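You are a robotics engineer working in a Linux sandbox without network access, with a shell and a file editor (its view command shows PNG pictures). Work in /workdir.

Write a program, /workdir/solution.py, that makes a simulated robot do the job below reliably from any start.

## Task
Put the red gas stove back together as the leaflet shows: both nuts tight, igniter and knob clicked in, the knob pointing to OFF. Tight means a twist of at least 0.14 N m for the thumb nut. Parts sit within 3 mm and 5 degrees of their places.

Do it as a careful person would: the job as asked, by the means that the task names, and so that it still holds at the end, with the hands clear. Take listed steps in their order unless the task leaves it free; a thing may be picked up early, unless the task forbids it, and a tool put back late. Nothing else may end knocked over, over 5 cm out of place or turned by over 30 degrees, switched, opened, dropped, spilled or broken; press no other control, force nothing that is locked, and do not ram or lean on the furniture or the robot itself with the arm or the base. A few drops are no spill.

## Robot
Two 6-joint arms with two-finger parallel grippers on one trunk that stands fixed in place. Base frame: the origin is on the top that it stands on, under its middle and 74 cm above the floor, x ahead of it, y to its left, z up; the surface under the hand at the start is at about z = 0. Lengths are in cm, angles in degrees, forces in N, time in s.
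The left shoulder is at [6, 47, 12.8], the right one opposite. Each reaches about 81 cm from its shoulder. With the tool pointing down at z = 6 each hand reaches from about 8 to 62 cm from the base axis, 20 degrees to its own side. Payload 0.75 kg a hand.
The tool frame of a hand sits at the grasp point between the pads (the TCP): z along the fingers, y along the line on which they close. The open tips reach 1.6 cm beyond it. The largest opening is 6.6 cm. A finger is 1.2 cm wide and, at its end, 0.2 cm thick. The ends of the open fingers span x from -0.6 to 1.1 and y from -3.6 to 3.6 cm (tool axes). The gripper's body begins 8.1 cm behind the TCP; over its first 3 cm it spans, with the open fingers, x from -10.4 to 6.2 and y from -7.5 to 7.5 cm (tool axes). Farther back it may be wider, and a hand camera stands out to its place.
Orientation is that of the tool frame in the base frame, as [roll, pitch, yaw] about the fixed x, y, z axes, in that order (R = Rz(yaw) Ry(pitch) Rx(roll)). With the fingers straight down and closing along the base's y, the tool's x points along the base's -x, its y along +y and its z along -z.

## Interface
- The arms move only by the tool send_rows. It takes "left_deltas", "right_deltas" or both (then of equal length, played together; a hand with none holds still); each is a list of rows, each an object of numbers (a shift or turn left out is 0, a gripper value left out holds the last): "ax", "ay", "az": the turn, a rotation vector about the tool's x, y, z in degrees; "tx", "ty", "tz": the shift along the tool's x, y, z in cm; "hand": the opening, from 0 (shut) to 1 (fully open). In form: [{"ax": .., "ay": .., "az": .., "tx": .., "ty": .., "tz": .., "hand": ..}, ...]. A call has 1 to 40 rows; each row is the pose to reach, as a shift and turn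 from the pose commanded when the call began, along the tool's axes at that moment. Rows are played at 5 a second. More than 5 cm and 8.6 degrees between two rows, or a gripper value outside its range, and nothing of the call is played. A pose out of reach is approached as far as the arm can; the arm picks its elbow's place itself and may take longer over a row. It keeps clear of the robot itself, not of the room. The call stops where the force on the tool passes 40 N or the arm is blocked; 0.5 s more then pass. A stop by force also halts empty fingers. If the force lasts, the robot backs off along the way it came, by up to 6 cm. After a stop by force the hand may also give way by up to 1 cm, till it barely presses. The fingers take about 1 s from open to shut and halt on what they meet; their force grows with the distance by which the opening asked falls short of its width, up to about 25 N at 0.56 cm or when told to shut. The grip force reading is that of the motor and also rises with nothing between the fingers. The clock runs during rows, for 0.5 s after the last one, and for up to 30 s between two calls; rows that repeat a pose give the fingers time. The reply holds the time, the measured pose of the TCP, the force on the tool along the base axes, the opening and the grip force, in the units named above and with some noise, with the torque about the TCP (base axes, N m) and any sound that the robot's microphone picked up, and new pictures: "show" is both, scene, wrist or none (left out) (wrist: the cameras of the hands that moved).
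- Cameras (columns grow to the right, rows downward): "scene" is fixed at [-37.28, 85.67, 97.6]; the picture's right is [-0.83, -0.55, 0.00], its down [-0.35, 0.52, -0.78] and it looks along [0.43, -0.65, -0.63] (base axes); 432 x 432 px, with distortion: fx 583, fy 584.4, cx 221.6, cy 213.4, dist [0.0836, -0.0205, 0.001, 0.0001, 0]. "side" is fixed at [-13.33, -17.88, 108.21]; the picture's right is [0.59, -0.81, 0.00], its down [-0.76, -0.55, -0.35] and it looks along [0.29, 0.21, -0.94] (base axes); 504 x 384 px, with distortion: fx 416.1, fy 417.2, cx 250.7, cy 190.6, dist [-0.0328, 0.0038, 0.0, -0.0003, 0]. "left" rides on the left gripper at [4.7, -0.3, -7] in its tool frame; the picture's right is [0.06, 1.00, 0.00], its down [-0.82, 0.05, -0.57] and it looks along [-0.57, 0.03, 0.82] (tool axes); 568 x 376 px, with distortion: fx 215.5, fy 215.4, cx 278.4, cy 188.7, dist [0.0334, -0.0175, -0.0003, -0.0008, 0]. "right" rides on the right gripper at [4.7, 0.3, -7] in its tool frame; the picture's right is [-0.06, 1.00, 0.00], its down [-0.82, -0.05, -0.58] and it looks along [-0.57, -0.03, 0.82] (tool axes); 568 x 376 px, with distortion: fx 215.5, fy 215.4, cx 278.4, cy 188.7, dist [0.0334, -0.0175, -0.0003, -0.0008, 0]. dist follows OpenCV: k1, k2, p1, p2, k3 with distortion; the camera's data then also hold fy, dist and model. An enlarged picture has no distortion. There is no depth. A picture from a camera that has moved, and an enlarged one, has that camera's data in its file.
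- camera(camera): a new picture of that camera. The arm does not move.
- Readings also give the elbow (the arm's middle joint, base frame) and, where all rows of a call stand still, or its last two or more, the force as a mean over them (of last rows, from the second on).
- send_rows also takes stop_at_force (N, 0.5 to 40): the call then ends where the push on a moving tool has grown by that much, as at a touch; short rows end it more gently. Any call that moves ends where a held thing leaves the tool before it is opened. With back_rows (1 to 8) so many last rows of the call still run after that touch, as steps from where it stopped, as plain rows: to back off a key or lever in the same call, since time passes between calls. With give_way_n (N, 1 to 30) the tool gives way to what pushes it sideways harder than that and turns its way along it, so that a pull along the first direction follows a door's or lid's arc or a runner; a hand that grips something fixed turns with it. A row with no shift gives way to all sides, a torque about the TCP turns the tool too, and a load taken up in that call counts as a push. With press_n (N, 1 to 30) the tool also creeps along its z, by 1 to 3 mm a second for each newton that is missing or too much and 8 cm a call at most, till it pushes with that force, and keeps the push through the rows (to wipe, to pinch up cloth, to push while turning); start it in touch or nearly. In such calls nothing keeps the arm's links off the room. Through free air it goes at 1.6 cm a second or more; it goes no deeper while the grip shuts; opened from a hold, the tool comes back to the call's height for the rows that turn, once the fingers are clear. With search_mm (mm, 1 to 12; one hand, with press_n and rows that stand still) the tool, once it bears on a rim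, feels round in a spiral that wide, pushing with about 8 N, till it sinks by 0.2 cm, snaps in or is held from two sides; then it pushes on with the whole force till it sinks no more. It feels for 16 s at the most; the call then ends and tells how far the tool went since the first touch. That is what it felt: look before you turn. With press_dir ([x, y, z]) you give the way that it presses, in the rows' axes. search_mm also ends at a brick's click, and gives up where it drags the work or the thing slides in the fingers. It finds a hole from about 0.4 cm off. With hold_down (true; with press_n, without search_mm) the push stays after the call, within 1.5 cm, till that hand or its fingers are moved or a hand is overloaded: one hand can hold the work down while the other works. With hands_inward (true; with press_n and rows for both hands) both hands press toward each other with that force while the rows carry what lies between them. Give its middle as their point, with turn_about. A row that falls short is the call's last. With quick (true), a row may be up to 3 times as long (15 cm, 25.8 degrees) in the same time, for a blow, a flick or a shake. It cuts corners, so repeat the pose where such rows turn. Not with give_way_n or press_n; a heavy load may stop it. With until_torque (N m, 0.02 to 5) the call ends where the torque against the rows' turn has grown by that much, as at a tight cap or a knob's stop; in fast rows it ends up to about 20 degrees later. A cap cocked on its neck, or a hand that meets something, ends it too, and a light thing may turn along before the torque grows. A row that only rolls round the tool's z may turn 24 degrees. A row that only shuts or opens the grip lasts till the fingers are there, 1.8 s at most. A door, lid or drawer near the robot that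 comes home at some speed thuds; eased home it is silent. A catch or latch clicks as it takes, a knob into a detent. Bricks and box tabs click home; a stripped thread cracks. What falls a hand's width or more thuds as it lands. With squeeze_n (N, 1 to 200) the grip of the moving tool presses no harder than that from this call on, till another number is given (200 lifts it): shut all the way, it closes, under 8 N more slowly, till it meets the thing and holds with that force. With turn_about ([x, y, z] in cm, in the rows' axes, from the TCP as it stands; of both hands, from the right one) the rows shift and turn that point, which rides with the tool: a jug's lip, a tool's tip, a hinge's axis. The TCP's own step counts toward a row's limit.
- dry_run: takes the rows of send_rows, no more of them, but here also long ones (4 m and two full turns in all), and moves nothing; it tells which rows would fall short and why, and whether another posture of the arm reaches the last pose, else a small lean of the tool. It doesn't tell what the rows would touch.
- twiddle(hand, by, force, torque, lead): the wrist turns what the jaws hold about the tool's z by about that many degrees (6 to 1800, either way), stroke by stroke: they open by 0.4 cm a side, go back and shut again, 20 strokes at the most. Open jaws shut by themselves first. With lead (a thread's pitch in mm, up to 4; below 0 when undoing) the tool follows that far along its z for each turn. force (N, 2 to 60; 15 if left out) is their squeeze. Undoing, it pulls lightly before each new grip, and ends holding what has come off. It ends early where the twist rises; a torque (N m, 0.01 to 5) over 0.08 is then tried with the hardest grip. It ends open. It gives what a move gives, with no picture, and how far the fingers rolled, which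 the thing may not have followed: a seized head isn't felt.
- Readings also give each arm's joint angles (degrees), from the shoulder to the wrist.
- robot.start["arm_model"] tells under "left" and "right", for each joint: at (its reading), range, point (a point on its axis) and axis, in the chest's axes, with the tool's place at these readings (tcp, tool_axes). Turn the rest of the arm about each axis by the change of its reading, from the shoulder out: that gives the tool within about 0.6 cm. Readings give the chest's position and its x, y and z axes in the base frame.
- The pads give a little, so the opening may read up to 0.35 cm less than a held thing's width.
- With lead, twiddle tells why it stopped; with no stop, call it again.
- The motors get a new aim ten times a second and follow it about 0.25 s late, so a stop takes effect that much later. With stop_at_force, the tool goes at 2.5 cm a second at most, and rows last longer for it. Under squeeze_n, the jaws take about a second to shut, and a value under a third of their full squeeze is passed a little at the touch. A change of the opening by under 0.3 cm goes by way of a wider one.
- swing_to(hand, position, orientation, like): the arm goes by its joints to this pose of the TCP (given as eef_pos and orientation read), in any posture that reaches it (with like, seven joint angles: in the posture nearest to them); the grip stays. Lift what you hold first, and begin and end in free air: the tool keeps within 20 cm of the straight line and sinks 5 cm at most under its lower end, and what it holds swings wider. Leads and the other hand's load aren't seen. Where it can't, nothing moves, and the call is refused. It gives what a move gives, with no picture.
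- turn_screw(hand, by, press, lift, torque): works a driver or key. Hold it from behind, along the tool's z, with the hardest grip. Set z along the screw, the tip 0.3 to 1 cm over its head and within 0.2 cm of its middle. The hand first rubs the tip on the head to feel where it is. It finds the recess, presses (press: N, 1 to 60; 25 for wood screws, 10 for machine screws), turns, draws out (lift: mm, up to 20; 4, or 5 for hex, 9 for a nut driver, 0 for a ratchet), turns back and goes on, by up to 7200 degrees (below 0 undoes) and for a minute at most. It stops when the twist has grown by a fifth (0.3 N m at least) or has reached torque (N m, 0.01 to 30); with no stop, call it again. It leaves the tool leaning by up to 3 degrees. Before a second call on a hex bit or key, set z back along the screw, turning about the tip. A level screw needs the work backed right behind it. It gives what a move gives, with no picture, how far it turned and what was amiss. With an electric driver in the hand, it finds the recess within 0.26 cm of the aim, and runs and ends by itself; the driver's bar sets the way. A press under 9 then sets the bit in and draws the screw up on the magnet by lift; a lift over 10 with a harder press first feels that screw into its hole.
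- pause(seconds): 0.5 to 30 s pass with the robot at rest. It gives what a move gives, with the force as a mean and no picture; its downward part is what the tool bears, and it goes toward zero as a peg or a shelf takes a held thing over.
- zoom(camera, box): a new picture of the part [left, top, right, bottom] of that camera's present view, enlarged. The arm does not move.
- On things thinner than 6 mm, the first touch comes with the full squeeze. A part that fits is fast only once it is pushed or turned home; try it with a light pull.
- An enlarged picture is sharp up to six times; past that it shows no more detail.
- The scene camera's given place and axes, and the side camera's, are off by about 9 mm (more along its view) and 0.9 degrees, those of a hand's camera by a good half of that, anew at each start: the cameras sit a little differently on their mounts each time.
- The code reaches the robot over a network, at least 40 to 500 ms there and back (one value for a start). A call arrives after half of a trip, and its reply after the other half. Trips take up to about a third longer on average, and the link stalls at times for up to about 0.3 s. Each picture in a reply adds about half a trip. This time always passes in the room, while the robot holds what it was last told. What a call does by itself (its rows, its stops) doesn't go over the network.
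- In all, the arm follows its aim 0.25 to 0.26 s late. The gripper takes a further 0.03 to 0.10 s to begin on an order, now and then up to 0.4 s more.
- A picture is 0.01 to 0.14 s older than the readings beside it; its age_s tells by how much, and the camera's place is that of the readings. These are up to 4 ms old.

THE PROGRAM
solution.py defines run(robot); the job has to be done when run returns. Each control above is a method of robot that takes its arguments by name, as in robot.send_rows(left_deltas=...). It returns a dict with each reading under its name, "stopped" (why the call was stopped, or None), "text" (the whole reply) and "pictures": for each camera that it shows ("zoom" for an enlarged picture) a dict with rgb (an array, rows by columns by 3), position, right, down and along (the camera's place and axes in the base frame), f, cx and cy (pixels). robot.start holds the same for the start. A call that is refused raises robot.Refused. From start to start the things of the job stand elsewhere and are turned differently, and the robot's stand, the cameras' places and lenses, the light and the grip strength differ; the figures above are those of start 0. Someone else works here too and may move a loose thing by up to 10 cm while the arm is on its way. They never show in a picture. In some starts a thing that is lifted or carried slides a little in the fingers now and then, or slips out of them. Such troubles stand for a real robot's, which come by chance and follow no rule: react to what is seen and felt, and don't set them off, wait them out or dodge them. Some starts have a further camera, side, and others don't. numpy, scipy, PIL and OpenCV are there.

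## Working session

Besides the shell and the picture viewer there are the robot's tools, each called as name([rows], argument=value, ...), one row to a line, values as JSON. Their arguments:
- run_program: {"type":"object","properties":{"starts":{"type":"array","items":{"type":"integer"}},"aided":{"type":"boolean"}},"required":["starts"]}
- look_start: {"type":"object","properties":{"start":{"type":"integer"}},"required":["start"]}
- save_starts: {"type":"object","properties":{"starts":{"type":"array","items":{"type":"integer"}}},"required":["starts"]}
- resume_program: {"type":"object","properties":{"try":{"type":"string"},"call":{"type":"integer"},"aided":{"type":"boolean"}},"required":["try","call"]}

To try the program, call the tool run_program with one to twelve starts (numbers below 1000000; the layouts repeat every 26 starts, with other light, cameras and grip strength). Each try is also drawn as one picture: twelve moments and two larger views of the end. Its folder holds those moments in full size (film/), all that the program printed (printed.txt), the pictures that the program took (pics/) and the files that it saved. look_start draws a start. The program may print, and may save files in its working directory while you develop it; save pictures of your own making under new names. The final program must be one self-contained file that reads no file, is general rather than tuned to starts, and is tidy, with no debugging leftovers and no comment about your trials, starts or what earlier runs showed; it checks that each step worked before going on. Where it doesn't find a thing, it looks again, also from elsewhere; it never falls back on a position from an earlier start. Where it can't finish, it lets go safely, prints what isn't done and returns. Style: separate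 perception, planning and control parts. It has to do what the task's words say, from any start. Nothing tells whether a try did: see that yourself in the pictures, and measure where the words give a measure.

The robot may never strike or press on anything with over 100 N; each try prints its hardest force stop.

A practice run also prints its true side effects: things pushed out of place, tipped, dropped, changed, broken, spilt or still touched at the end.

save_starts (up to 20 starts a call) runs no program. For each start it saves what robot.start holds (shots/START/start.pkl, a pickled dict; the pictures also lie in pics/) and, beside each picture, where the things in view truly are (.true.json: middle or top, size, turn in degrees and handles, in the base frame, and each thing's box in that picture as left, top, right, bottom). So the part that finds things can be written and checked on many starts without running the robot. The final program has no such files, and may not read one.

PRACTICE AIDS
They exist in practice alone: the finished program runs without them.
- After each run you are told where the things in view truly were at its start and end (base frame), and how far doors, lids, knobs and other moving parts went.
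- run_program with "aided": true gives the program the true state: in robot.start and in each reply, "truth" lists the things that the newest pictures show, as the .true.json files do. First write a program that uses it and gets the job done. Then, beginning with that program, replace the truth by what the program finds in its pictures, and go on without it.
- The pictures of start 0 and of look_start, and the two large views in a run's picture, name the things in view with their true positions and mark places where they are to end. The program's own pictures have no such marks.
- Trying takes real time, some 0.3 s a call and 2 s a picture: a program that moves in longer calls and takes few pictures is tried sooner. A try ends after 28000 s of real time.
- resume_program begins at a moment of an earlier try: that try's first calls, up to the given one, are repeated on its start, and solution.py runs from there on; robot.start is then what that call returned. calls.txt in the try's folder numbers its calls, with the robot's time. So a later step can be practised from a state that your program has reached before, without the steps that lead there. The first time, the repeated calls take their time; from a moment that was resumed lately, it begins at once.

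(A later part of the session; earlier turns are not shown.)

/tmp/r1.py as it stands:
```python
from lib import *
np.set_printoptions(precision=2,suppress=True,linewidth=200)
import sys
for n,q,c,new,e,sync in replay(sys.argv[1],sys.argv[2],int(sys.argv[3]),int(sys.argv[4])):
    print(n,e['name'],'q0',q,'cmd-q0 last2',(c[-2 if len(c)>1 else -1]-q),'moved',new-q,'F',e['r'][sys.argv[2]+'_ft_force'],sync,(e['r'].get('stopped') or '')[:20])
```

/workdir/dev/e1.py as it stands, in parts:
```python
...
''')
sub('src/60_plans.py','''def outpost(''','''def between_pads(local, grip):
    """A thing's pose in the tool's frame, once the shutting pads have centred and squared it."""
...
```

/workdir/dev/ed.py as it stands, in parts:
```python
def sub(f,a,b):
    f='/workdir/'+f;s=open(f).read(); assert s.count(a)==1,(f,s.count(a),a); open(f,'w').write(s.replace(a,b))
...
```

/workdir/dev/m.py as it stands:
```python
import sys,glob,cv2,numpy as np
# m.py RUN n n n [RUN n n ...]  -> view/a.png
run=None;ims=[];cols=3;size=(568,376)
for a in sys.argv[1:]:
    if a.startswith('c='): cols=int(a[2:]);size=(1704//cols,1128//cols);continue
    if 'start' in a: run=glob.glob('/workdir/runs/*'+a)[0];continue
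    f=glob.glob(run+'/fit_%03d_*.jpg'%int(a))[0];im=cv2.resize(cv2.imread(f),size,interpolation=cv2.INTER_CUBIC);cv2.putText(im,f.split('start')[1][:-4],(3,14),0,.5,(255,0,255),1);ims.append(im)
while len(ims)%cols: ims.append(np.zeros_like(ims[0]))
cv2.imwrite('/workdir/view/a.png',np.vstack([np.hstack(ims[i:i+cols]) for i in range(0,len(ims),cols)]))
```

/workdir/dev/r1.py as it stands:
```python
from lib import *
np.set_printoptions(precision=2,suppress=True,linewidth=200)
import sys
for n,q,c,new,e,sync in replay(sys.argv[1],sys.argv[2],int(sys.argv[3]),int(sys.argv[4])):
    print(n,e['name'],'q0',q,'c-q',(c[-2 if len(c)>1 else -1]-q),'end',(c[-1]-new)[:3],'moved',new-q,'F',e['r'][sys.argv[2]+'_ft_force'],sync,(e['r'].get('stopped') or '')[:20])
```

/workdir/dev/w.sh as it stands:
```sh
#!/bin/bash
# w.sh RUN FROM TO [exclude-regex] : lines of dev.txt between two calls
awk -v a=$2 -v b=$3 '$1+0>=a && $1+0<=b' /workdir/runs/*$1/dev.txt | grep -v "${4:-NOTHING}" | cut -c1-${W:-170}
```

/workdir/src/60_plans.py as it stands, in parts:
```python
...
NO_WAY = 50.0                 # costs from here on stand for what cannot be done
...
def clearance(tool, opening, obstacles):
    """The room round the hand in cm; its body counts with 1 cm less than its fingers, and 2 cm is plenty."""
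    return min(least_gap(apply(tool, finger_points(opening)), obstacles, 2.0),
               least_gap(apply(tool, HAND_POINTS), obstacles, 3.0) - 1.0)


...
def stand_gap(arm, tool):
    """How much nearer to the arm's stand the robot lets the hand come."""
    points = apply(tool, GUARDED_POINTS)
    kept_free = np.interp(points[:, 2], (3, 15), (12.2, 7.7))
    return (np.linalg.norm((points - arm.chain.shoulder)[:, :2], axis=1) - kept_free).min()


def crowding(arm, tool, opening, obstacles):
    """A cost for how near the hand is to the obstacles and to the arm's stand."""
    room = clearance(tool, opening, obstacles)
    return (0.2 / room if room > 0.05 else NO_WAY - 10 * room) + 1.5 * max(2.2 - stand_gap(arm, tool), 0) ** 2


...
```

```bash
cd /workdir/dev; python3 - <<'EOF'
from ed import *
sub('src/60_plans.py',"""    room = clearance(tool, opening, obstacles)
    return (0.2 / room if room > 0.05 else NO_WAY - 10 * room) + 1.5 * max(2.2 - stand_gap(arm, tool), 0) ** 2
""","""    room, lack = clearance(tool, opening, obstacles), max(2.2 - stand_gap(arm, tool), 0)
    return (0.2 / room if room > 0.05 else NO_WAY - 10 * room) + lack ** 2 + lack ** 3
""")
EOF
cd ..; ./mk.sh exp/aid.py exp/watch.py exp/j2.py
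```

```text
(no output)
```

run_program(starts=[222,223,224,225,226,227,228,229,231,232,233,234], aided=true)

```text
start 222: the program ran to its end; ended at 1443 s after 542 calls; force stops 0; side effects: none; picture: runs/026_start222/film.png
truly, at the start (base frame, cm): red stove case middle [29.8, -5.4, 4.3], turned 1.0 degrees; burner body middle [14.3, 13.9, 2.4], turned 113.0 degrees; drip plate middle [33.5, 23.7, 1.0], turned -94.0 degrees; flame ring middle [8.6, 30.2, 0.9], turned 11.0 degrees; burner cap middle [13.9, -24.1, 0.8], turned -161.0 degrees; pan prong middle [44.7, -32.3, 3.4], turned 161.0 degrees; pan prong middle [43.4, -36.0, 3.4], turned 161.0 degrees; pan prong middle [42.1, -39.8, 3.4], turned 161.0 degrees; pan prong middle [40.8, -43.6, 3.4], turned 161.0 degrees; igniter middle [30.2, -41.7, 3.6], turned -78.0 degrees; stove knob middle [25.0, -55.3, 1.4], turned -9.0 degrees; thumb nut middle [41.1, -19.8, 0.8], turned -83.0 degrees; thumb nut middle [30.9, -21.9, 0.8], turned 7.0 degrees; parts board middle [29.0, -35.8, 1.0], turned -78.0 degrees; prong rack middle [41.8, -37.6, 1.2], turned -109.0 degrees; leaflet middle [56.3, -2.9, 13.3], turned -89.0 degrees
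truly, at the end (base frame, cm): red stove case middle [29.9, -5.0, 4.3], turned 0.0 degrees; burner body middle [25.3, -5.1, 5.0], turned 179.0 degrees; drip plate middle [25.3, -5.1, 7.0], turned -90.0 degrees; flame ring middle [25.3, -5.1, 7.6], turned 11.0 degrees; burner cap middle [25.4, -5.1, 8.6], turned -177.0 degrees; pan prong middle [19.6, -10.7, 8.5], turned -135.0 degrees; pan prong middle [30.9, -10.8, 8.5], turned -45.0 degrees; pan prong middle [19.7, 0.7, 8.5], turned 134.0 degrees; pan prong middle [31.0, 0.6, 8.5], turned 45.0 degrees; igniter middle [29.2, -5.0, 5.7], turned -30.0 degrees; stove knob middle [40.0, -12.3, 8.0], turned -1.0 degrees; thumb nut middle [25.2, -10.8, 3.7], turned 142.0 degrees; thumb nut middle [25.3, 0.8, 3.7], turned -142.0 degrees; parts board middle [29.0, -35.9, 1.0], turned -78.0 degrees; prong rack middle [41.7, -37.7, 1.2], turned -109.0 degrees
Trying again: the drip plate does not go into its place.
Trying again: the drip plate does not sit right.
The stove is put together.

start 223: the program ran to its end; ended at 1388 s after 479 calls; force stops 0; side effects: none; picture: runs/026_start223/film.png
truly, at the start (base frame, cm): red stove case middle [35.7, 0.0, 4.3], turned 80.0 degrees; burner body middle [2.3, 14.3, 2.4], turned -112.0 degrees; drip plate middle [44.9, 33.4, 1.0], turned 85.0 degrees; flame ring middle [14.6, 35.3, 0.9], turned -157.0 degrees; burner cap middle [22.7, -24.3, 0.8], turned 30.0 degrees; pan prong middle [41.6, -23.6, 3.4], turned -176.0 degrees; pan prong middle [41.9, -27.6, 3.4], turned -176.0 degrees; pan prong middle [42.2, -31.5, 3.4], turned -176.0 degrees; pan prong middle [42.5, -35.5, 3.4], turned -176.0 degrees; igniter middle [31.3, -36.1,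 3.6], turned -95.0 degrees; stove knob middle [10.3, -19.3, 1.4], turned -10.0 degrees; thumb nut middle [5.3, -29.3, 0.8], turned 106.0 degrees; thumb nut middle [17.5, -6.5, 0.8], turned -76.0 degrees; parts board middle [31.8, -30.1, 1.0], turned -95.0 degrees; prong rack middle [41.0, -29.6, 1.2], turned -86.0 degrees; leaflet middle [62.9, 0.0, 13.3], turned -90.0 degrees
truly, at the end (base frame, cm): red stove case middle [35.2, 0.5, 4.3], turned 78.0 degrees; burner body middle [34.2, -4.0, 5.0], turned -102.0 degrees; drip plate middle [34.3, -4.0, 7.0], turned -12.0 degrees; flame ring middle [34.1, -4.1, 7.6], turned -47.0 degrees; burner cap middle [34.1, -4.2, 8.6], turned 32.0 degrees; pan prong middle [27.6, -8.4, 8.5], turned -147.0 degrees; pan prong middle [38.6, -10.8, 8.5], turned -57.0 degrees; pan prong middle [29.9, 2.7, 8.5], turned 123.0 degrees; pan prong middle [41.0, 0.3, 8.5], turned 33.0 degrees; igniter middle [35.1, -0.2, 5.7], turned -73.0 degrees; stove knob middle [44.4, 8.8, 8.0], turned 77.0 degrees; thumb nut middle [39.9, -5.4, 3.7], turned -149.0 degrees; thumb nut middle [28.5, -2.9, 3.7], turned -167.0 degrees; parts board middle [31.8, -30.1, 1.0], turned -94.0 degrees; prong rack middle [41.1, -29.6, 1.2], turned -86.0 degrees
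WRONG leaflet
The stove is put together.

start 224: the program ran to its end; ended at 2105 s after 659 calls; force stops 0; side effects: none; picture: runs/026_start224/film.png
truly, at the start (base frame, cm): red stove case middle [34.9, 11.2, 4.3], turned -86.0 degrees; burner body middle [18.9, 36.0, 2.4], turned 179.0 degrees; drip plate middle [41.7, 38.9, 1.0], turned -90.0 degrees; flame ring middle [43.0, 56.3, 0.9], turned -110.0 degrees; burner cap middle [9.5, -4.7, 0.8], turned 156.0 degrees; pan prong middle [43.2, -16.8, 3.4], turned -177.0 degrees; pan prong middle [43.3, -20.8, 3.4], turned -177.0 degrees; pan prong middle [43.5, -24.8, 3.4], turned -177.0 degrees; pan prong middle [43.7, -28.8, 3.4], turned -177.0 degrees; igniter middle [20.1, -23.5, 3.6], turned -110.0 degrees; stove knob middle [12.1, 4.8, 1.4], turned -96.0 degrees; thumb nut middle [48.8, -7.8, 0.8], turned -80.0 degrees; thumb nut middle [60.6, -16.5, 0.8], turned 80.0 degrees; parts board middle [22.2, -17.9, 1.0], turned -110.0 degrees; prong rack middle [42.4, -22.8, 1.2], turned -87.0 degrees; leaflet middle [62.9, 10.0, 13.3], turned -90.0 degrees
truly, at the end (base frame, cm): red stove case middle [35.8, 10.7, 4.3], turned -88.0 degrees; burner body middle [35.6, 15.2, 5.0], turned 63.0 degrees; drip plate middle [35.5, 15.2, 7.0], turned -88.0 degrees; flame ring middle [35.6, 15.3, 7.6], turned -166.0 degrees; burner cap middle [35.6, 15.3, 8.6], turned 129.0 degrees; pan prong middle [30.0, 9.5, 8.5], turned -133.0 degrees; pan prong middle [41.3, 9.7, 8.5], turned -43.0 degrees; pan prong middle [29.7, 20.7, 8.5], turned 136.0 degrees; pan prong middle [41.0, 21.1, 8.5], turned 46.0 degrees; stove knob middle [28.9, 0.4, 8.0], turned -88.0 degrees; prong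 rack middle [42.4, -22.8, 1.2], turned -87.0 degrees; parts board middle [22.2, -17.9, 1.0], turned -111.0 degrees
WRONG body
Trying again: stopped in row 9 (right hand): the held thing left the tool.
Trying again: stopped in row 9 (right hand): the held thing left the tool.
The stove is put together.

start 225: the program ran to its end; ended at 1590 s after 551 calls; force stops 0; side effects: none; picture: runs/026_start225/film.png
truly, at the start (base frame, cm): red stove case middle [37.1, -0.1, 4.3], turned -103.0 degrees; burner body middle [14.2, 20.7, 2.4], turned -139.0 degrees; drip plate middle [35.6, 32.6, 1.0], turned -93.0 degrees; flame ring middle [19.3, 39.1, 0.9], turned -11.0 degrees; burner cap middle [6.2, -11.9, 0.8], turned 62.0 degrees; pan prong middle [42.7, -23.5, 3.4], turned 180.0 degrees; pan prong middle [42.7, -27.5, 3.4], turned 180.0 degrees; pan prong middle [42.7, -31.5, 3.4], turned 180.0 degrees; pan prong middle [42.7, -35.5, 3.4], turned 180.0 degrees; igniter middle [32.1, -33.8, 3.6], turned -77.0 degrees; stove knob middle [15.3, -10.2, 1.4], turned 89.0 degrees; thumb nut middle [10.7, -19.1, 0.8], turned -65.0 degrees; thumb nut middle [18.9, 5.4, 0.8], turned -111.0 degrees; parts board middle [30.7, -27.9, 1.0], turned -77.0 degrees; prong rack middle [41.7, -29.5, 1.2], turned -90.0 degrees; leaflet middle [62.9, 0.0, 13.3], turned -90.0 degrees
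truly, at the end (base frame, cm): red stove case middle [36.8, 0.3, 4.3], turned -101.0 degrees; burner body middle [37.7, 4.8, 5.0], turned -101.0 degrees; drip plate middle [37.6, 4.8, 7.0], turned -101.0 degrees; flame ring middle [37.7, 4.7, 7.6], turned -22.0 degrees; burner cap middle [37.7, 4.7, 8.6], turned 81.0 degrees; pan prong middle [31.0, 0.4, 8.5], turned -145.0 degrees; pan prong middle [42.2, -1.8, 8.5], turned -56.0 degrees; pan prong middle [33.1, 11.4, 8.5], turned 124.0 degrees; pan prong middle [44.2, 9.3, 8.5], turned 34.0 degrees; igniter middle [36.9, 0.9, 5.7], turned -41.0 degrees; stove knob middle [27.8, -8.3, 8.0], turned -101.0 degrees; thumb nut middle [32.0, 6.0, 3.7], turned 75.0 degrees; thumb nut middle [43.4, 3.8, 3.7], turned 172.0 degrees; parts board middle [30.8, -28.0, 1.0], turned -77.0 degrees; prong rack middle [42.0, -29.3, 1.2], turned -90.0 degrees
The stove is put together.

start 226: the program ran to its end; ended at 1481 s after 456 calls; force stops 0; side effects: none; picture: runs/026_start226/film.png
truly, at the start (base frame, cm): red stove case middle [29.9, -1.2, 4.3], turned -91.0 degrees; burner body middle [15.9, 33.3, 2.4], turned -80.0 degrees; drip plate middle [36.7, 25.3, 1.0], turned -93.0 degrees; flame ring middle [19.2, 21.6, 0.9], turned 19.0 degrees; burner cap middle [7.8, -15.3, 0.8], turned -21.0 degrees; pan prong middle [41.2, -28.2, 3.4], turned -167.0 degrees; pan prong middle [42.1, -32.1, 3.4], turned -167.0 degrees; pan prong middle [43.0, -36.0, 3.4], turned -167.0 degrees; pan prong middle [43.9, -39.9, 3.4], turned -167.0 degrees; igniter middle [26.5, -37.7, 3.6], turned -87.0 degrees; stove knob middle [20.3, -45.1, 1.4], turned -58.0 degrees; thumb nut middle [50.6, -29.2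, 0.8], turned 67.0 degrees; thumb nut middle [27.4, -46.1, 0.8], turned -126.0 degrees; prong rack middle [41.6, -34.2, 1.2], turned -77.0 degrees; parts board middle [26.2, -31.7, 1.0], turned -87.0 degrees
truly, at the end (base frame, cm): red stove case middle [30.1, -1.3, 4.3], turned -92.0 degrees; burner body middle [30.3, 3.3, 5.0], turned -92.0 degrees; drip plate middle [30.4, 3.6, 7.0], turned -92.0 degrees; flame ring middle [30.3, 3.3, 7.6], turned 16.0 degrees; burner cap middle [30.4, 3.3, 8.6], turned -53.0 degrees; pan prong middle [24.5, -1.9, 8.5], turned -137.0 degrees; pan prong middle [35.9, -2.3, 8.5], turned -47.0 degrees; pan prong middle [24.9, 9.4, 8.5], turned 133.0 degrees; pan prong middle [36.2, 9.1, 8.5], turned 44.0 degrees; igniter middle [30.1, -0.6, 5.7], turned -47.0 degrees; stove knob middle [22.6, -11.2, 8.0], turned -92.0 degrees; thumb nut middle [24.4, 3.6, 3.7], turned -98.0 degrees; thumb nut middle [36.0, 3.2, 3.7], turned 82.0 degrees; parts board middle [26.2, -31.7, 1.0], turned -87.0 degrees; prong rack middle [41.7, -34.4, 1.2], turned -76.0 degrees
The stove is put together.

start 227: the program ran to its end; ended at 1345 s after 458 calls; force stops 0; side effects: none; picture: runs/026_start227/film.png
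truly, at the start (base frame, cm): red stove case middle [25.6, 5.4, 4.3], turned 0.0 degrees; burner body middle [10.0, 26.2, 2.4], turned -131.0 degrees; drip plate middle [39.2, 32.2, 1.0], turned -73.0 degrees; flame ring middle [19.4, 39.3, 0.9], turned -49.0 degrees; burner cap middle [6.6, -16.5, 0.8], turned 95.0 degrees; pan prong middle [44.0, -27.7, 3.4], turned 174.0 degrees; pan prong middle [43.5, -31.7, 3.4], turned 174.0 degrees; pan prong middle [43.1, -35.7, 3.4], turned 174.0 degrees; pan prong middle [42.7, -39.6, 3.4], turned 174.0 degrees; igniter middle [24.2, -33.1, 3.6], turned -72.0 degrees; stove knob middle [36.8, -14.0, 1.4], turned 74.0 degrees; thumb nut middle [21.3, -9.2, 0.8], turned 47.0 degrees; thumb nut middle [30.9, -21.4, 0.8], turned 92.0 degrees; prong rack middle [42.3, -33.6, 1.2], turned -96.0 degrees; parts board middle [22.4, -27.4, 1.0], turned -72.0 degrees; leaflet middle [60.1, -7.2, 13.3], turned -89.0 degrees
truly, at the end (base frame, cm): red stove case middle [25.5, 5.5, 4.3], turned 0.0 degrees; burner body middle [20.8, 5.5, 5.0], turned 180.0 degrees; drip plate middle [20.9, 5.5, 7.0], turned -90.0 degrees; flame ring middle [20.9, 5.5, 7.6], turned -64.0 degrees; burner cap middle [20.9, 5.5, 8.6], turned 81.0 degrees; pan prong middle [15.2, -0.1, 8.5], turned -134.0 degrees; pan prong middle [26.6, -0.1, 8.5], turned -45.0 degrees; pan prong middle [15.2, 11.1, 8.5], turned 135.0 degrees; pan prong middle [26.5, 11.2, 8.5], turned 45.0 degrees; igniter middle [24.8, 5.5, 5.7], turned -30.0 degrees; stove knob middle [35.6, -1.7, 8.0], turned 0.0 degrees; thumb nut middle [20.9, 11.4, 3.7], turned -140.0 degrees; thumb nut middle [20.8, -0.2, 3.7], turned 5.0 degrees; prong rack middle [42.7, -33.5, 1.2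], turned -95.0 degrees; parts board middle [22.4, -27.4, 1.0], turned -72.0 degrees
The stove is put together.

start 228: the program ran to its end; ended at 1467 s after 483 calls; force stops 0; side effects: none; picture: runs/026_start228/film.png
truly, at the start (base frame, cm): red stove case middle [35.3, -7.4, 4.3], turned -97.0 degrees; burner body middle [14.1, 6.6, 2.4], turned 161.0 degrees; drip plate middle [39.1, 27.7, 1.0], turned -75.0 degrees; flame ring middle [3.2, 13.6, 0.9], turned -115.0 degrees; burner cap middle [21.9, -28.5, 0.8], turned -15.0 degrees; pan prong middle [41.8, -29.6, 3.4], turned -173.0 degrees; pan prong middle [42.2, -33.6, 3.4], turned -173.0 degrees; pan prong middle [42.7, -37.5, 3.4], turned -173.0 degrees; pan prong middle [43.2, -41.5, 3.4], turned -173.0 degrees; igniter middle [32.0, -46.0, 3.6], turned -90.0 degrees; stove knob middle [40.7, -54.2, 1.4], turned -60.0 degrees; thumb nut middle [16.5, -36.0, 0.8], turned 145.0 degrees; thumb nut middle [58.9, -40.8, 0.8], turned -172.0 degrees; prong rack middle [41.5, -35.7, 1.2], turned -83.0 degrees; parts board middle [32.0, -40.0, 1.0], turned -90.0 degrees; leaflet middle [60.3, -12.4, 13.3], turned -88.0 degrees
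truly, at the end (base frame, cm): red stove case middle [35.7, -7.6, 4.3], turned -99.0 degrees; burner body middle [36.5, -3.0, 5.0], turned 81.0 degrees; drip plate middle [36.5, -3.0, 7.0], turned -99.0 degrees; flame ring middle [36.5, -3.0, 7.6], turned -110.0 degrees; burner cap middle [36.5, -3.1, 8.6], turned -9.0 degrees; pan prong middle [30.0, -7.7, 8.5], turned -144.0 degrees; pan prong middle [41.2, -9.5, 8.5], turned -54.0 degrees; pan prong middle [31.8, 3.4, 8.5], turned 126.0 degrees; pan prong middle [43.0, 1.6, 8.5], turned 36.0 degrees; igniter middle [35.8, -6.9, 5.7], turned -39.0 degrees; stove knob middle [26.9, -16.4, 8.0], turned -100.0 degrees; thumb nut middle [30.7, -2.0, 3.7], turned 62.0 degrees; thumb nut middle [42.2, -3.9, 3.7], turned 125.0 degrees; parts board middle [32.0, -40.0, 1.0], turned -90.0 degrees; prong rack middle [41.7, -35.6, 1.2], turned -84.0 degrees
The stove is put together.

start 229: the program ran to its end; ended at 1596 s after 567 calls; force stops 0; side effects: none; picture: runs/026_start229/film.png
truly, at the start (base frame, cm): red stove case middle [32.4, 4.0, 4.3], turned -88.0 degrees; burner body middle [15.1, 16.3, 2.4], turned 175.0 degrees; drip plate middle [34.4, 37.4, 1.0], turned -74.0 degrees; flame ring middle [11.3, 34.5, 0.9], turned -115.0 degrees; burner cap middle [31.7, -39.8, 0.8], turned 114.0 degrees; pan prong middle [36.4, -15.3, 3.4], turned -171.0 degrees; pan prong middle [37.0, -19.2, 3.4], turned -171.0 degrees; pan prong middle [37.7, -23.2, 3.4], turned -171.0 degrees; pan prong middle [38.3, -27.1, 3.4], turned -171.0 degrees; igniter middle [24.6, -29.2, 3.6], turned -87.0 degrees; stove knob middle [8.0, -28.1, 1.4], turned 2.0 degrees; thumb nut middle [47.0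, -19.8, 0.8], turned -51.0 degrees; thumb nut middle [47.3, -38.5, 0.8], turned -127.0 degrees; prong rack middle [36.4, -21.4, 1.2], turned -81.0 degrees; parts board middle [24.3, -23.2, 1.0], turned -87.0 degrees; leaflet middle [57.9, 5.0, 13.3], turned -90.0 degrees
truly, at the end (base frame, cm): red stove case middle [31.8, 3.5, 4.3], turned -85.0 degrees; burner body middle [31.4, 8.1, 5.0], turned 95.0 degrees; drip plate middle [31.3, 8.3, 7.0], turned -85.0 degrees; flame ring middle [31.5, 8.1, 7.6], turned -94.0 degrees; burner cap middle [31.4, 8.1, 8.6], turned 166.0 degrees; pan prong middle [26.2, 2.1, 8.5], turned -130.0 degrees; pan prong middle [37.4, 3.2, 8.5], turned -40.0 degrees; pan prong middle [25.1, 13.4, 8.5], turned 140.0 degrees; pan prong middle [36.4, 14.5, 8.5], turned 50.0 degrees; igniter middle [31.7, 4.2, 5.7], turned -71.0 degrees; stove knob middle [25.5, -7.2, 8.0], turned -84.0 degrees; thumb nut middle [37.1, 8.7, 3.7], turned -22.0 degrees; thumb nut middle [25.6, 7.6, 3.7], turned -110.0 degrees; parts board middle [24.4, -23.2, 1.0], turned -87.0 degrees; prong rack middle [36.5, -21.1, 1.2], turned -82.0 degrees
The stove is put together.

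start 231: the program ran to its end; ended at 1982 s after 573 calls; force stops 0; side effects: none; picture: runs/026_start231/film.png
truly, at the start (base frame, cm): red stove case middle [36.6, 11.8, 4.3], turned -91.0 degrees; burner body middle [30.0, 53.7, 2.4], turned -157.0 degrees; drip plate middle [48.8, 42.7, 1.0], turned 74.0 degrees; flame ring middle [28.5, 34.4, 0.9], turned -91.0 degrees; burner cap middle [15.9, -0.7, 0.8], turned 161.0 degrees; pan prong middle [44.6, -8.8, 3.4], turned 177.0 degrees; pan prong middle [44.4, -12.8, 3.4], turned 177.0 degrees; pan prong middle [44.2, -16.8, 3.4], turned 177.0 degrees; pan prong middle [44.0, -20.8, 3.4], turned 177.0 degrees; igniter middle [27.1, -20.8, 3.6], turned -102.0 degrees; stove knob middle [14.2, -11.0, 1.4], turned -27.0 degrees; thumb nut middle [47.1, -33.2, 0.8], turned 52.0 degrees; thumb nut middle [24.0, -29.5, 0.8], turned 133.0 degrees; parts board middle [28.4, -14.9, 1.0], turned -102.0 degrees; prong rack middle [43.3, -14.7, 1.2], turned -93.0 degrees; leaflet middle [61.4, 7.6, 13.3], turned -86.0 degrees
truly, at the end (base frame, cm): red stove case middle [37.0, 12.3, 4.3], turned -93.0 degrees; burner body middle [37.2, 17.0, 5.0], turned 88.0 degrees; drip plate middle [37.1, 17.0, 7.0], turned -3.0 degrees; flame ring middle [37.3, 17.0, 7.6], turned -93.0 degrees; burner cap middle [37.3, 17.0, 8.6], turned -172.0 degrees; pan prong middle [31.2, 11.7, 8.5], turned -137.0 degrees; pan prong middle [42.5, 11.1, 8.5], turned -48.0 degrees; pan prong middle [31.7, 23.0, 8.5], turned 132.0 degrees; pan prong middle [43.0, 22.4, 8.5], turned 42.0 degrees; igniter middle [37.0, 13.0, 5.7], turned 57.0 degrees; stove knob middle [29.3, 2.6, 8.0], turned -93.0 degrees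; thumb nut middle [43.0, 16.7, 3.7], turned 49.0 degrees; thumb nut middle [31.4, 17.3, 3.7], turned 80.0 degrees; parts board middle [28.4, -14.9, 1.0], turned -102.0 degrees
WRONG leaflet
The stove is put together.

start 232: the program ran to its end; ended at 1825 s after 574 calls; force stops 0; side effects: none; picture: runs/026_start232/film.png
truly, at the start (base frame, cm): red stove case middle [36.7, 6.1, 4.3], turned -86.0 degrees; burner body middle [8.0, 30.4, 2.4], turned -138.0 degrees; drip plate middle [38.2, 42.5, 1.0], turned -97.0 degrees; flame ring middle [19.5, 56.5, 0.9], turned -163.0 degrees; burner cap middle [24.7, -26.5, 0.8], turned 90.0 degrees; pan prong middle [49.5, -15.9, 3.4], turned 178.0 degrees; pan prong middle [49.4, -19.9, 3.4], turned 178.0 degrees; pan prong middle [49.3, -23.9, 3.4], turned 178.0 degrees; pan prong middle [49.2, -27.9, 3.4], turned 178.0 degrees; igniter middle [32.8, -28.1, 3.6], turned -94.0 degrees; stove knob middle [19.3, -10.0, 1.4], turned 36.0 degrees; thumb nut middle [8.7, -23.7, 0.8], turned -32.0 degrees; thumb nut middle [20.9, 1.3, 0.8], turned -67.0 degrees; parts board middle [33.3, -22.2, 1.0], turned -94.0 degrees; prong rack middle [48.3, -21.8, 1.2], turned -92.0 degrees; leaflet middle [60.9, 13.0, 13.3], turned -91.0 degrees
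truly, at the end (base frame, cm): red stove case middle [37.2, 6.0, 4.3], turned -87.0 degrees; burner body middle [36.9, 10.6, 5.0], turned -87.0 degrees; drip plate middle [37.0, 10.7, 7.0], turned -177.0 degrees; flame ring middle [36.8, 10.6, 7.6], turned 93.0 degrees; burner cap middle [36.8, 10.5, 8.6], turned 74.0 degrees; pan prong middle [31.6, 4.7, 8.5], turned -132.0 degrees; pan prong middle [42.9, 5.2, 8.5], turned -42.0 degrees; pan prong middle [31.0, 16.0, 8.5], turned 138.0 degrees; pan prong middle [42.4, 16.6, 8.5], turned 48.0 degrees; igniter middle [37.1, 6.7, 5.7], turned -72.0 degrees; stove knob middle [30.5, -4.4, 8.0], turned -88.0 degrees; thumb nut middle [42.7, 11.0, 3.7], turned -106.0 degrees; parts board middle [33.2, -22.2, 1.0], turned -95.0 degrees; prong rack middle [48.3, -21.8, 1.2], turned -92.0 degrees
Trying again: stopped in row 1 (left hand): the held thing left the tool.
The stove is put together.

start 233: the program ran to its end; ended at 1843 s after 667 calls; force stops 0; side effects: none; picture: runs/026_start233/film.png
truly, at the start (base frame, cm): red stove case middle [37.6, 7.6, 4.3], turned 98.0 degrees; burner body middle [14.5, 1.6, 2.4], turned 161.0 degrees; drip plate middle [34.6, 39.0, 1.0], turned -73.0 degrees; flame ring middle [21.5, 60.3, 0.9], turned -101.0 degrees; burner cap middle [11.8, -14.4, 0.8], turned -26.0 degrees; pan prong middle [43.1, -18.6, 3.4], turned -154.0 degrees; pan prong middle [44.9, -22.2, 3.4], turned -154.0 degrees; pan prong middle [46.6, -25.8, 3.4], turned -154.0 degrees; pan prong middle [48.4, -29.4, 3.4], turned -154.0 degrees; igniter middle [30.0, -26.4, 3.6], turned -78.0 degrees; stove knob middle [13.0, -31.4, 1.4], turned -146.0 degrees; thumb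 nut middle [24.1, -19.4, 1.0], turned -77.0 degrees; thumb nut middle [20.1, -25.9, 0.8], turned 91.0 degrees; parts board middle [28.7, -20.5, 1.0], turned -78.0 degrees; leaflet middle [62.5, 10.1, 13.3], turned -90.0 degrees; prong rack middle [44.8, -24.4, 1.2], turned -64.0 degrees
truly, at the end (base frame, cm): red stove case middle [37.6, 7.4, 4.3], turned 98.0 degrees; burner body middle [38.3, 2.8, 5.0], turned 98.0 degrees; drip plate middle [38.4, 2.8, 7.0], turned -82.0 degrees; flame ring middle [38.3, 2.8, 7.6], turned 164.0 degrees; burner cap middle [38.4, 2.8, 8.6], turned -48.0 degrees; pan prong middle [33.7, -3.6, 8.5], turned -126.0 degrees; pan prong middle [44.8, -2.0, 8.5], turned -37.0 degrees; pan prong middle [32.0, 7.5, 8.5], turned 143.0 degrees; pan prong middle [43.2, 9.2, 8.5], turned 54.0 degrees; stove knob middle [43.3, 18.4, 8.0], turned 98.0 degrees; thumb nut middle [44.1, 3.6, 3.7], turned 39.0 degrees; prong rack middle [44.9, -24.9, 1.2], turned -65.0 degrees; parts board middle [28.7, -20.5, 1.0], turned -79.0 degrees
Trying again: the thumb nut does not sit right.
The stove is put together.

start 234: the program ran to its end; ended at 1447 s after 539 calls; force stops 0; side effects: none; picture: runs/026_start234/film.png
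truly, at the start (base frame, cm): red stove case middle [22.0, -0.4, 4.3], turned 176.0 degrees; burner body middle [11.7, 21.5, 2.4], turned 101.0 degrees; drip plate middle [34.3, 23.7, 1.0], turned 83.0 degrees; flame ring middle [17.6, 37.9, 0.9], turned -160.0 degrees; burner cap middle [37.5, -43.3, 0.8], turned 95.0 degrees; pan prong middle [36.4, -24.3, 3.4], turned -180.0 degrees; pan prong middle [36.4, -28.3, 3.4], turned -180.0 degrees; pan prong middle [36.4, -32.3, 3.4], turned -180.0 degrees; pan prong middle [36.4, -36.3, 3.4], turned -180.0 degrees; igniter middle [25.3, -30.9, 3.6], turned -91.0 degrees; stove knob middle [18.5, -21.3, 1.4], turned 19.0 degrees; thumb nut middle [22.4, -38.0, 0.8], turned 147.0 degrees; thumb nut middle [5.1, -19.1, 0.8], turned -2.0 degrees; leaflet middle [57.6, 0.4, 13.3], turned -90.0 degrees; prong rack middle [35.4, -30.3, 1.2], turned -90.0 degrees; parts board middle [25.4, -24.9, 1.0], turned -91.0 degrees
truly, at the end (base frame, cm): red stove case middle [21.8, -1.4, 4.3], turned 173.0 degrees; burner body middle [26.4, -2.0, 5.0], turned 173.0 degrees; drip plate middle [26.4, -2.0, 7.0], turned 83.0 degrees; flame ring middle [26.4, -1.9, 7.6], turned 178.0 degrees; burner cap middle [26.4, -1.9, 8.6], turned 163.0 degrees; pan prong middle [20.0, -7.0, 8.5], turned -142.0 degrees; pan prong middle [31.3, -8.3, 8.5], turned -52.0 degrees; pan prong middle [21.4, 4.3, 8.5], turned 128.0 degrees; pan prong middle [32.7, 2.9, 8.5], turned 38.0 degrees; igniter middle [22.5, -1.5, 5.7], turned -67.0 degrees; stove knob middle [12.7, 7.0, 8.2], turned 173.0 degrees; thumb nut middle [27.2, 3.7, 3.7], turned 101.0 degrees; thumb nut middle [25.8, -7.8, 3.7], turned -159.0 degrees; prong rack middle [35.7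, -30.1, 1.2], turned -89.0 degrees; parts board middle [25.5, -25.0, 1.0], turned -90.0 degrees
Trying again: stopped in row 7 (right hand): the held thing left the tool.
The stove is put together.
```

```bash
cd /workdir; ls runs/026_start224 | grep -v "^fit_" ; W=230 dev/w.sh 026_start224 20 135 "settle\|held" | head -90
```

```text
calls.txt
dev.txt
film
film.png
fits.pkl
log.pkl
pics
printed.txt
solution.py
  20    74   spot 0.92 [-0.11 0.05 -0.12|2.4 -1.0 -0.1]
  21    78   spot 0.76 [-0.23 -0.70 -0.21|2.2 -1.5 1.3]
  21    78   calibrate right off [ 0.  -0.1 -0.   3.   0.2 -0.6] [33.44 16.83 -0.00|0.0 0.0 -85.0]
  21    78   rivals leaflet 16 0.35(53,10,0.0,y-1,t0) 0.20(53,21,0.0,y-0,t0) 0.20(53,-10,0.0,y-5,t0)
  21    78   rivals plate 16 0.75(41,39,0.0,y0,t0) 0.26(41,39,0.0,y52,t0) 0.04(26,39,0.0,y79,t0)
  21    78   rivals rack 16 0.40(41,-23,0.0,y2,t0) 0.25(42,-23,0.0,y-177,t0) 0.04(22,-18,0.0,y-21,t0)
  21    78   rivals board 16 0.54(19,-24,0.0,y-111,t0) 0.25(18,-27,0.0,y-110,t0) 0.24(23,-12,0.0,y69,t0)
  21    78   rivals body 16 0.31(18,36,0.0,y31,t0) 0.27(18,36,0.0,y172,t0) 0.26(18,36,0.0,y62,t0)
  21    78   rivals ring 16 0.73(42,56,0.0,y0,t0) 0.05(42,53,0.0,y0,t0) 0.03(38,54,0.0,y-0,t0)
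  21    78   rivals cap 16 0.56(8,-5,0.0,y0,t0) 0.16(10,-4,0.0,y0,t0) 0.16(9,-3,0.0,y0,t0)
  21    78   rivals knob 16 
  22    78 hunt knob
  28   126   rivals knob 6 0.30(11,5,0.0,y176,t0) 0.21(11,5,0.0,y-2,t0) 0.19(11,5,0.0,y119,t0)
  28   126   rivals nut 16 1.06(48,-8,0.0,y0,t0) 0.56(59,-17,0.0,y0,t0) 0.10(19,-22,0.6,y0,t0)
  28   126   rivals nut 16 0.56(59,-17,0.0,y0,t0) 0.10(19,-22,0.6,y0,t0) 0.02(57,-15,0.0,y-0,t0)
  28   126 stove [-0.02 -1.04 -0.00|-0.0 0.0 -0.0] leaflet 0.6/1 plate 0.2/-0 rack 0.2/0 board 0.1/1 body 0.1/-33!! ring 0.2/-0 cap 0.0/0 knob 0.2/-2 nut 0.1/-0 nut 0.5/0
  28   126 reach_for igniter right lean 24 cost 3.5 to stove
  29   156   fit 1 board  0.79/230 [0.02 0.07 0.01|0.2 0.2 0.1] z 0.01
  29   156   fit 2 igniter  0.74/70 [0.04 -0.01 -0.01|0.0 0.0 0.0] z 0.79
  31   159   fit 3 igniter  0.80/175 [-0.02 0.03 0.05|0.2 0.1 0.0] z 0.84
  31   159   reach_for True
  33   164   lift igniter width 1.05
  33   164 put igniter right to stove
  34   170   fit 4 stove  0.79/651 [-0.05 -0.02 0.03|0.0 0.1 0.0] z 0.03
  35   170   fit 5 igniter  0.63/120 [-0.01 -0.01 0.03|0.5 -0.2 0.0] z 7.38
  36   173   fit 6 stove  0.73/630 [-0.01 0.01 0.04|0.1 0.1 0.1] z 0.07
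  37   173   fit 7 igniter  0.61/148 [-0.01 -0.02 0.03|0.3 -0.2 -0.0] z 4.24
  40   183   land [0.00 -0.02 -0.44]
  41   185   !! right None heard: snap w 1.05 at [33.7 11.7  6.8]
  41   185   sink [0.03 0.02 0.03]heard: snap[1.7, 3.6, -0.3]
  41   185   put ['heard: snap'] lean 23
  43   189   release igniter True [0.00 0.00 0.00|0.0 0.0 150.0] TRUE [ 4.  -0.1  5.7] foot 2.9 yaw 0 tilt 0 (mine [4.  0.  5.7] y150 t0)
  43   189 reach_for body left lean 0 cost 0.4 to stove
  46   201   fit 8 body  0.53/193 [0.03 0.01 -0.05|-0.0 -0.0 -4.2] z -0.05
  48   204   fit 9 body  0.59/221 [0.01 -0.01 0.03|-0.0 -0.0 -0.7] z -0.02
  48   204   reach_for True
  50   209   lift body width 5.47
  50   209 put body left to stove
  51   217   fit 10 stove  0.72/530 [0.01 0.04 0.01|-0.2 -0.2 -0.1] z 0.08
  51   217   fit 11 body  0.55/236 [-0.04 -0.08 0.06|-0.7 0.3 -2.0] z 6.09
  52   223   fit 12 stove  0.64/559 [0.04 -0.02 0.00|-0.2 -0.1 -0.1] z 0.08
  52   223   fit 13 body  0.70/230 [-0.02 0.06 0.02|0.8 0.3 2.7] z 3.97
  57   236   land [0.01 -0.07 -0.22]
  60   241   sink [0.09 -0.13 0.06][0.7, -1.9, 2.3]
  60   241   put [] lean 0
  62   245   fit 14 stove  0.68/713 [-0.02 -0.00 -0.00|-0.2 -0.1 0.1] z 0.08
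  64   254   fit 15 stove  0.61/476 [0.03 -0.07 0.03|-0.3 0.3 -0.1] z 0.11
  65   254   fit 17 body x2 0.45/825 [0.16 -0.04 -0.01|1.9 0.1 -1.4] z 2.58
  65   254   misfit body 0.21 2.4
  65   254   release body True [-0.00 -0.00 0.00|0.0 0.0 -179.9] TRUE [0.1 0.1 5. ] foot 2.6 yaw 151 tilt 0 (mine [-0. -0.  5.] y-180 t0)
  71   285   read_nut 19 True tilt 0->0 moved [ 0.04 -0.13  0.18] turned 0 TRUE [24.6 12.5  0.8] foot 0.0 yaw 6 tilt 0 (mine [24.7 12.5  0.8] y86 t0)
  71   285 reach_for nut right lean 8 cost 1.1 to table [17.  2.] t0
  72   317   fit 20 nut  0.92/62 [0.01 0.01 -0.01|-0.0 0.0 0.0] z 0.18
  77   324   fit 21 nut  0.75/331 [0.10 0.09 -0.17|-0.1 -0.1 0.0] z 0.01
  80   329   fit 22 nut  0.79/346 [-0.03 0.02 0.01|-0.1 -0.1 0.0] z 0.02
  80   329   reach_for True
  82   334   lift nut width 2.08
  82   334 put nut right to table [17.  2.] t0
  83   338 empty_hand nut TRUE [24.6 12.6  2.3] foot 1.5 yaw 6 tilt 0 (mine [28.2  8.4 11. ] y131 t1)
  86   343   empty_hand False
  87   343 look_round nut
  89   350   rivals nut 2 0.95(47,-7,0.0,y0,t0) 0.02(39,23,1.9,y-0,t0) 0.01(38,15,3.0,y0,t0)
  93   369   read_nut 24 True tilt 0->0 moved [-0.1  -0.07  0.11] turned 0 TRUE [24.1 12.2  0.8] foot 0.0 yaw 0 tilt 0 (mine [24.2 12.2  0.8] y86 t0)
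  93   369 reach_for nut right lean 8 cost 1.2 to table [17.  2.] t0
  94   402   fit 25 nut  0.90/62 [0.02 0.02 -0.02|-0.0 0.0 0.0] z 0.09
  98   407   fit 26 nut  0.74/306 [0.08 0.06 -0.09|-0.0 -0.1 0.0] z -0.00
  98   407   reach_for True
 100   413   lift nut width 2.08
 100   413 put nut right to table [17.  2.] t0
 101   417 empty_hand nut TRUE [24.  12.2  2.9] foot 2.1 yaw 0 tilt 0 (mine [30.4  4.6 11. ] y131 t1)
 104   422   empty_hand False
 105   422 look_round nut
 107   429   rivals nut 2 0.25(58,-22,0.0,y-0,t0) 0.01(38,15,3.0,y0,t0) 0.01(38,23,1.9,y-0,t0)
 109   440   rivals nut 4 0.89(58,-23,0.0,y0,t0) 0.01(38,15,3.0,y0,t0) 0.01(38,23,1.9,y-0,t0)
 113   453   read_nut 28 True tilt 0->180 moved [ 0.28 -0.16  0.13] turned 180 TRUE [40.2 22.3  0.8] foot 0.0 yaw -96 tilt 180 (mine [40.3 22.3  0.8] y-94 t180)
 113   453 reach_for nut right lean 36 cost 8.1 to table [ 51. -51.] t90
 114   489   fit 29 nut  0.88/51 [0.03 -0.07 -0.05|-0.0 -0.0 0.0] z 1.68
 118   494   fit 30 nut  0.82/635 [-0.00 -0.04 -0.03|-0.1 -0.0 0.0] z 1.65
 118   494   reach_for True
 120   499   lift nut width 2.1
 120   499 put nut right to table [ 51. -51.] t90
 122   507   fit 31 nut  0.81/442 [0.08 0.08 -0.06|0.2 -0.2 -0.1] z 4.02
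 124   510   fit 32 nut  0.77/551 [0.01 0.01 -0.00|-0.1 0.1 0.1] z 1.92
 129   521   land [0.02 0.01 0.14]
 131   525   sink [0.27 0.09 0.10][-3.8, 1.1, 1.5]
 131   525   put [] lean 34
 133   528   fit 33 nut  0.61/67 [-0.72 -0.72 0.22|-0.0 0.0 -3.4] z 1.28
 133   528   release nut True [-0.22 0.01 -1.02|3.4 -0.0 0.7] TRUE [67.2 13.3  1. ] foot -0.3 yaw 41 tilt 56 (mine [67.6 13.3  1. ] y-172 t90)
```

```bash
cd /workdir; W=200 dev/w.sh 026_start234 505 540 | tail -32
```

```text
 508  1363   land [-0.04 0.02 -0.07]
 511  1368   sink [-0.06 -0.08 0.10][-1.0, -4.1, -1.3]
 511  1368   put [] lean 1
 513  1372   fit 172 stove  0.76/692 [-0.03 -0.03 -0.01|0.3 0.0 -0.1] z -0.00
 515  1382   fit 173 stove  0.74/731 [-0.06 -0.03 0.01|-0.0 0.0 0.1] z 0.00
 516  1382   fit 175 prong x2 0.83/296 [-0.10 -0.12 -0.03|-0.0 0.2 0.1] z 6.27
 516  1382   misfit prong 0.15 0.2
 516  1382   release prong True [0.00 0.00 0.00|-0.0 -0.0 0.0] TRUE [5.8 5.8 8.5] foot 6.3 yaw 45 tilt 0 (mine [5.8 5.6 8.4] y-135 t0)
 516  1382 reach_for knob right lean 0 cost 0.6 to stove
 517  1398   fit 176 knob  0.97/76 [0.04 -0.13 -0.05|0.0 -0.1 -14.8] z -0.05
 521  1405   settle [-0.05 -0.02 -0.00]
 522  1405   fit 177 knob  0.85/193 [-0.01 -0.01 0.06|0.1 -0.1 -0.0] z 0.01
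 522  1405   reach_for True
 524  1409   lift knob width 1.09
 524  1409 put knob right to stove
 525  1418   fit 178 stove  0.77/289 [-0.02 -0.02 0.02|0.3 -0.2 -0.1] z 0.02
 526  1418   fit 179 knob  0.91/94 [-0.01 -0.04 0.01|0.1 -0.3 -0.2] z 10.59
 526  1418   held knob True [0.04 0.02 -0.01|0.3 -0.1 0.1]
 527  1422   fit 180 stove  0.82/238 [-0.01 -0.02 0.03|0.2 -0.1 0.1] z 0.05
 528  1422   fit 181 knob  0.91/93 [-0.00 -0.04 0.02|-0.6 -0.0 -0.0] z 8.57
 528  1422   held knob True [0.02 -0.00 -0.02|0.1 0.6 0.0]
 529  1424   settle [0.04 -0.02 0.01]
 531  1428   land [0.01 0.04 -0.25]
 532  1430   !! right None heard: snap w 1.09 at [13.7  7.3  9.8]
 533  1431   !! right None heard: pop w 1.09 at [13.7  7.3  9.9]
 534  1432   sink [0.04 0.09 0.14][0.7, 6.8, 3.8]
 534  1432   put ['heard: snap', 'heard: pop'] lean 0
 536  1436   release knob True [0.00 0.00 -0.00|0.0 0.0 -0.1] TRUE [14.8 -7.2  8.2] foot 6.8 yaw 0 tilt 0 (mine [14.9 -7.2  8.1] y-90 t0)
```

```bash
cd /workdir; python3 dev/m.py 026_start224 8 9 11 13 16 17; cd dev; python3 r1.py 026_start234 right 529 536 | cut -c1-260; grep -c "heard: pop" ../runs/02*/dev.txt | grep -v ":0"; cat ../runs/02*/dev.txt | grep -o "heard: [a-z ]*" | sed 's/ w$//' | sort | uniq -c
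```

```text
529 send_rows q0 [81.68 52.47 37.59  1.37 91.76 -1.08] c-q [-0.41 -0.14  0.47  0.03 -0.72 -0.37] end [-0.04 -1.7  -0.19] moved [-0.15  0.19  0.34 -0.11 -0.43 -0.16] F [-0.5, -8.5, -3.5] True 
530 send_rows q0 [81.53 52.66 37.94  1.26 91.33 -1.24] c-q [-0.03 -1.61 -0.38  0.28 -0.31 -0.04] end [-0.03 -1.58 -0.17] moved [-0.   -0.02 -0.21  0.1  -0.06 -0.1 ] F [0.1, 3.5, 1.1] True 
531 send_rows q0 [81.53 52.63 37.73  1.36 91.27 -1.34] c-q [-0.03  0.81 -0.38  0.04 -0.06 -0.04] end [-0.04 -1.89 -0.14] moved [ 0.01  1.34 -0.24 -0.03  0.1   0.01] F [-0.9, -4.4, -1.8] True 
532 send_rows q0 [81.54 53.97 37.49  1.33 91.37 -1.33] c-q [-0.03 -0.68  1.09  0.05 -1.34 -0.04] end [ 0.01 -1.51 -0.19] moved [-0.04 -0.05  0.94  0.   -0.99  0.03] F [-0.8, -1.5, -3.2] True 
533 send_rows q0 [81.49 53.93 38.42  1.34 90.38 -1.3 ] c-q [-0.03 -0.76  0.3   0.05 -0.51 -0.04] end [-0.04 -1.57  0.12] moved [ 0.   -0.03 -0.16  0.    0.09  0.01] F [-1.9, -2.6, 0.3] True 
534 send_rows q0 [81.5  53.9  38.26  1.34 90.47 -1.29] c-q [-0.03 -0.92  0.49  0.05 -0.72 -0.04] end [-0.05 -1.61  0.16] moved [ 0.01  0.03 -0.01  0.   -0.02  0.01] F [0.7, 6.8, 3.8] True 
535 send_rows q0 [81.51 53.93 38.25  1.34 90.45 -1.28] c-q [-0.05 -1.61  0.16  0.04 -0.6  -0.05] end [-0.05 -1.61  0.16] moved [0. 0. 0. 0. 0. 0.] F [-0.2, 0.4, 0.9] True 
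536 send_rows q0 [81.51 53.93 38.25  1.34 90.45 -1.28] c-q [-0.03 -0.09 -6.75  0.05  5.91 -0.  ] end [-0.02 -1.81 -0.39] moved [-0.02  0.35 -6.03 -0.    5.68 -0.08] F [1.2, 5.3, -0.7] True 
../runs/026_start234/dev.txt:2
      1 heard: pop
      1 heard: pop w 
     89 heard: snap
      6 heard: snap 
     51 heard: snap w 
      2 heard: thud w 
```

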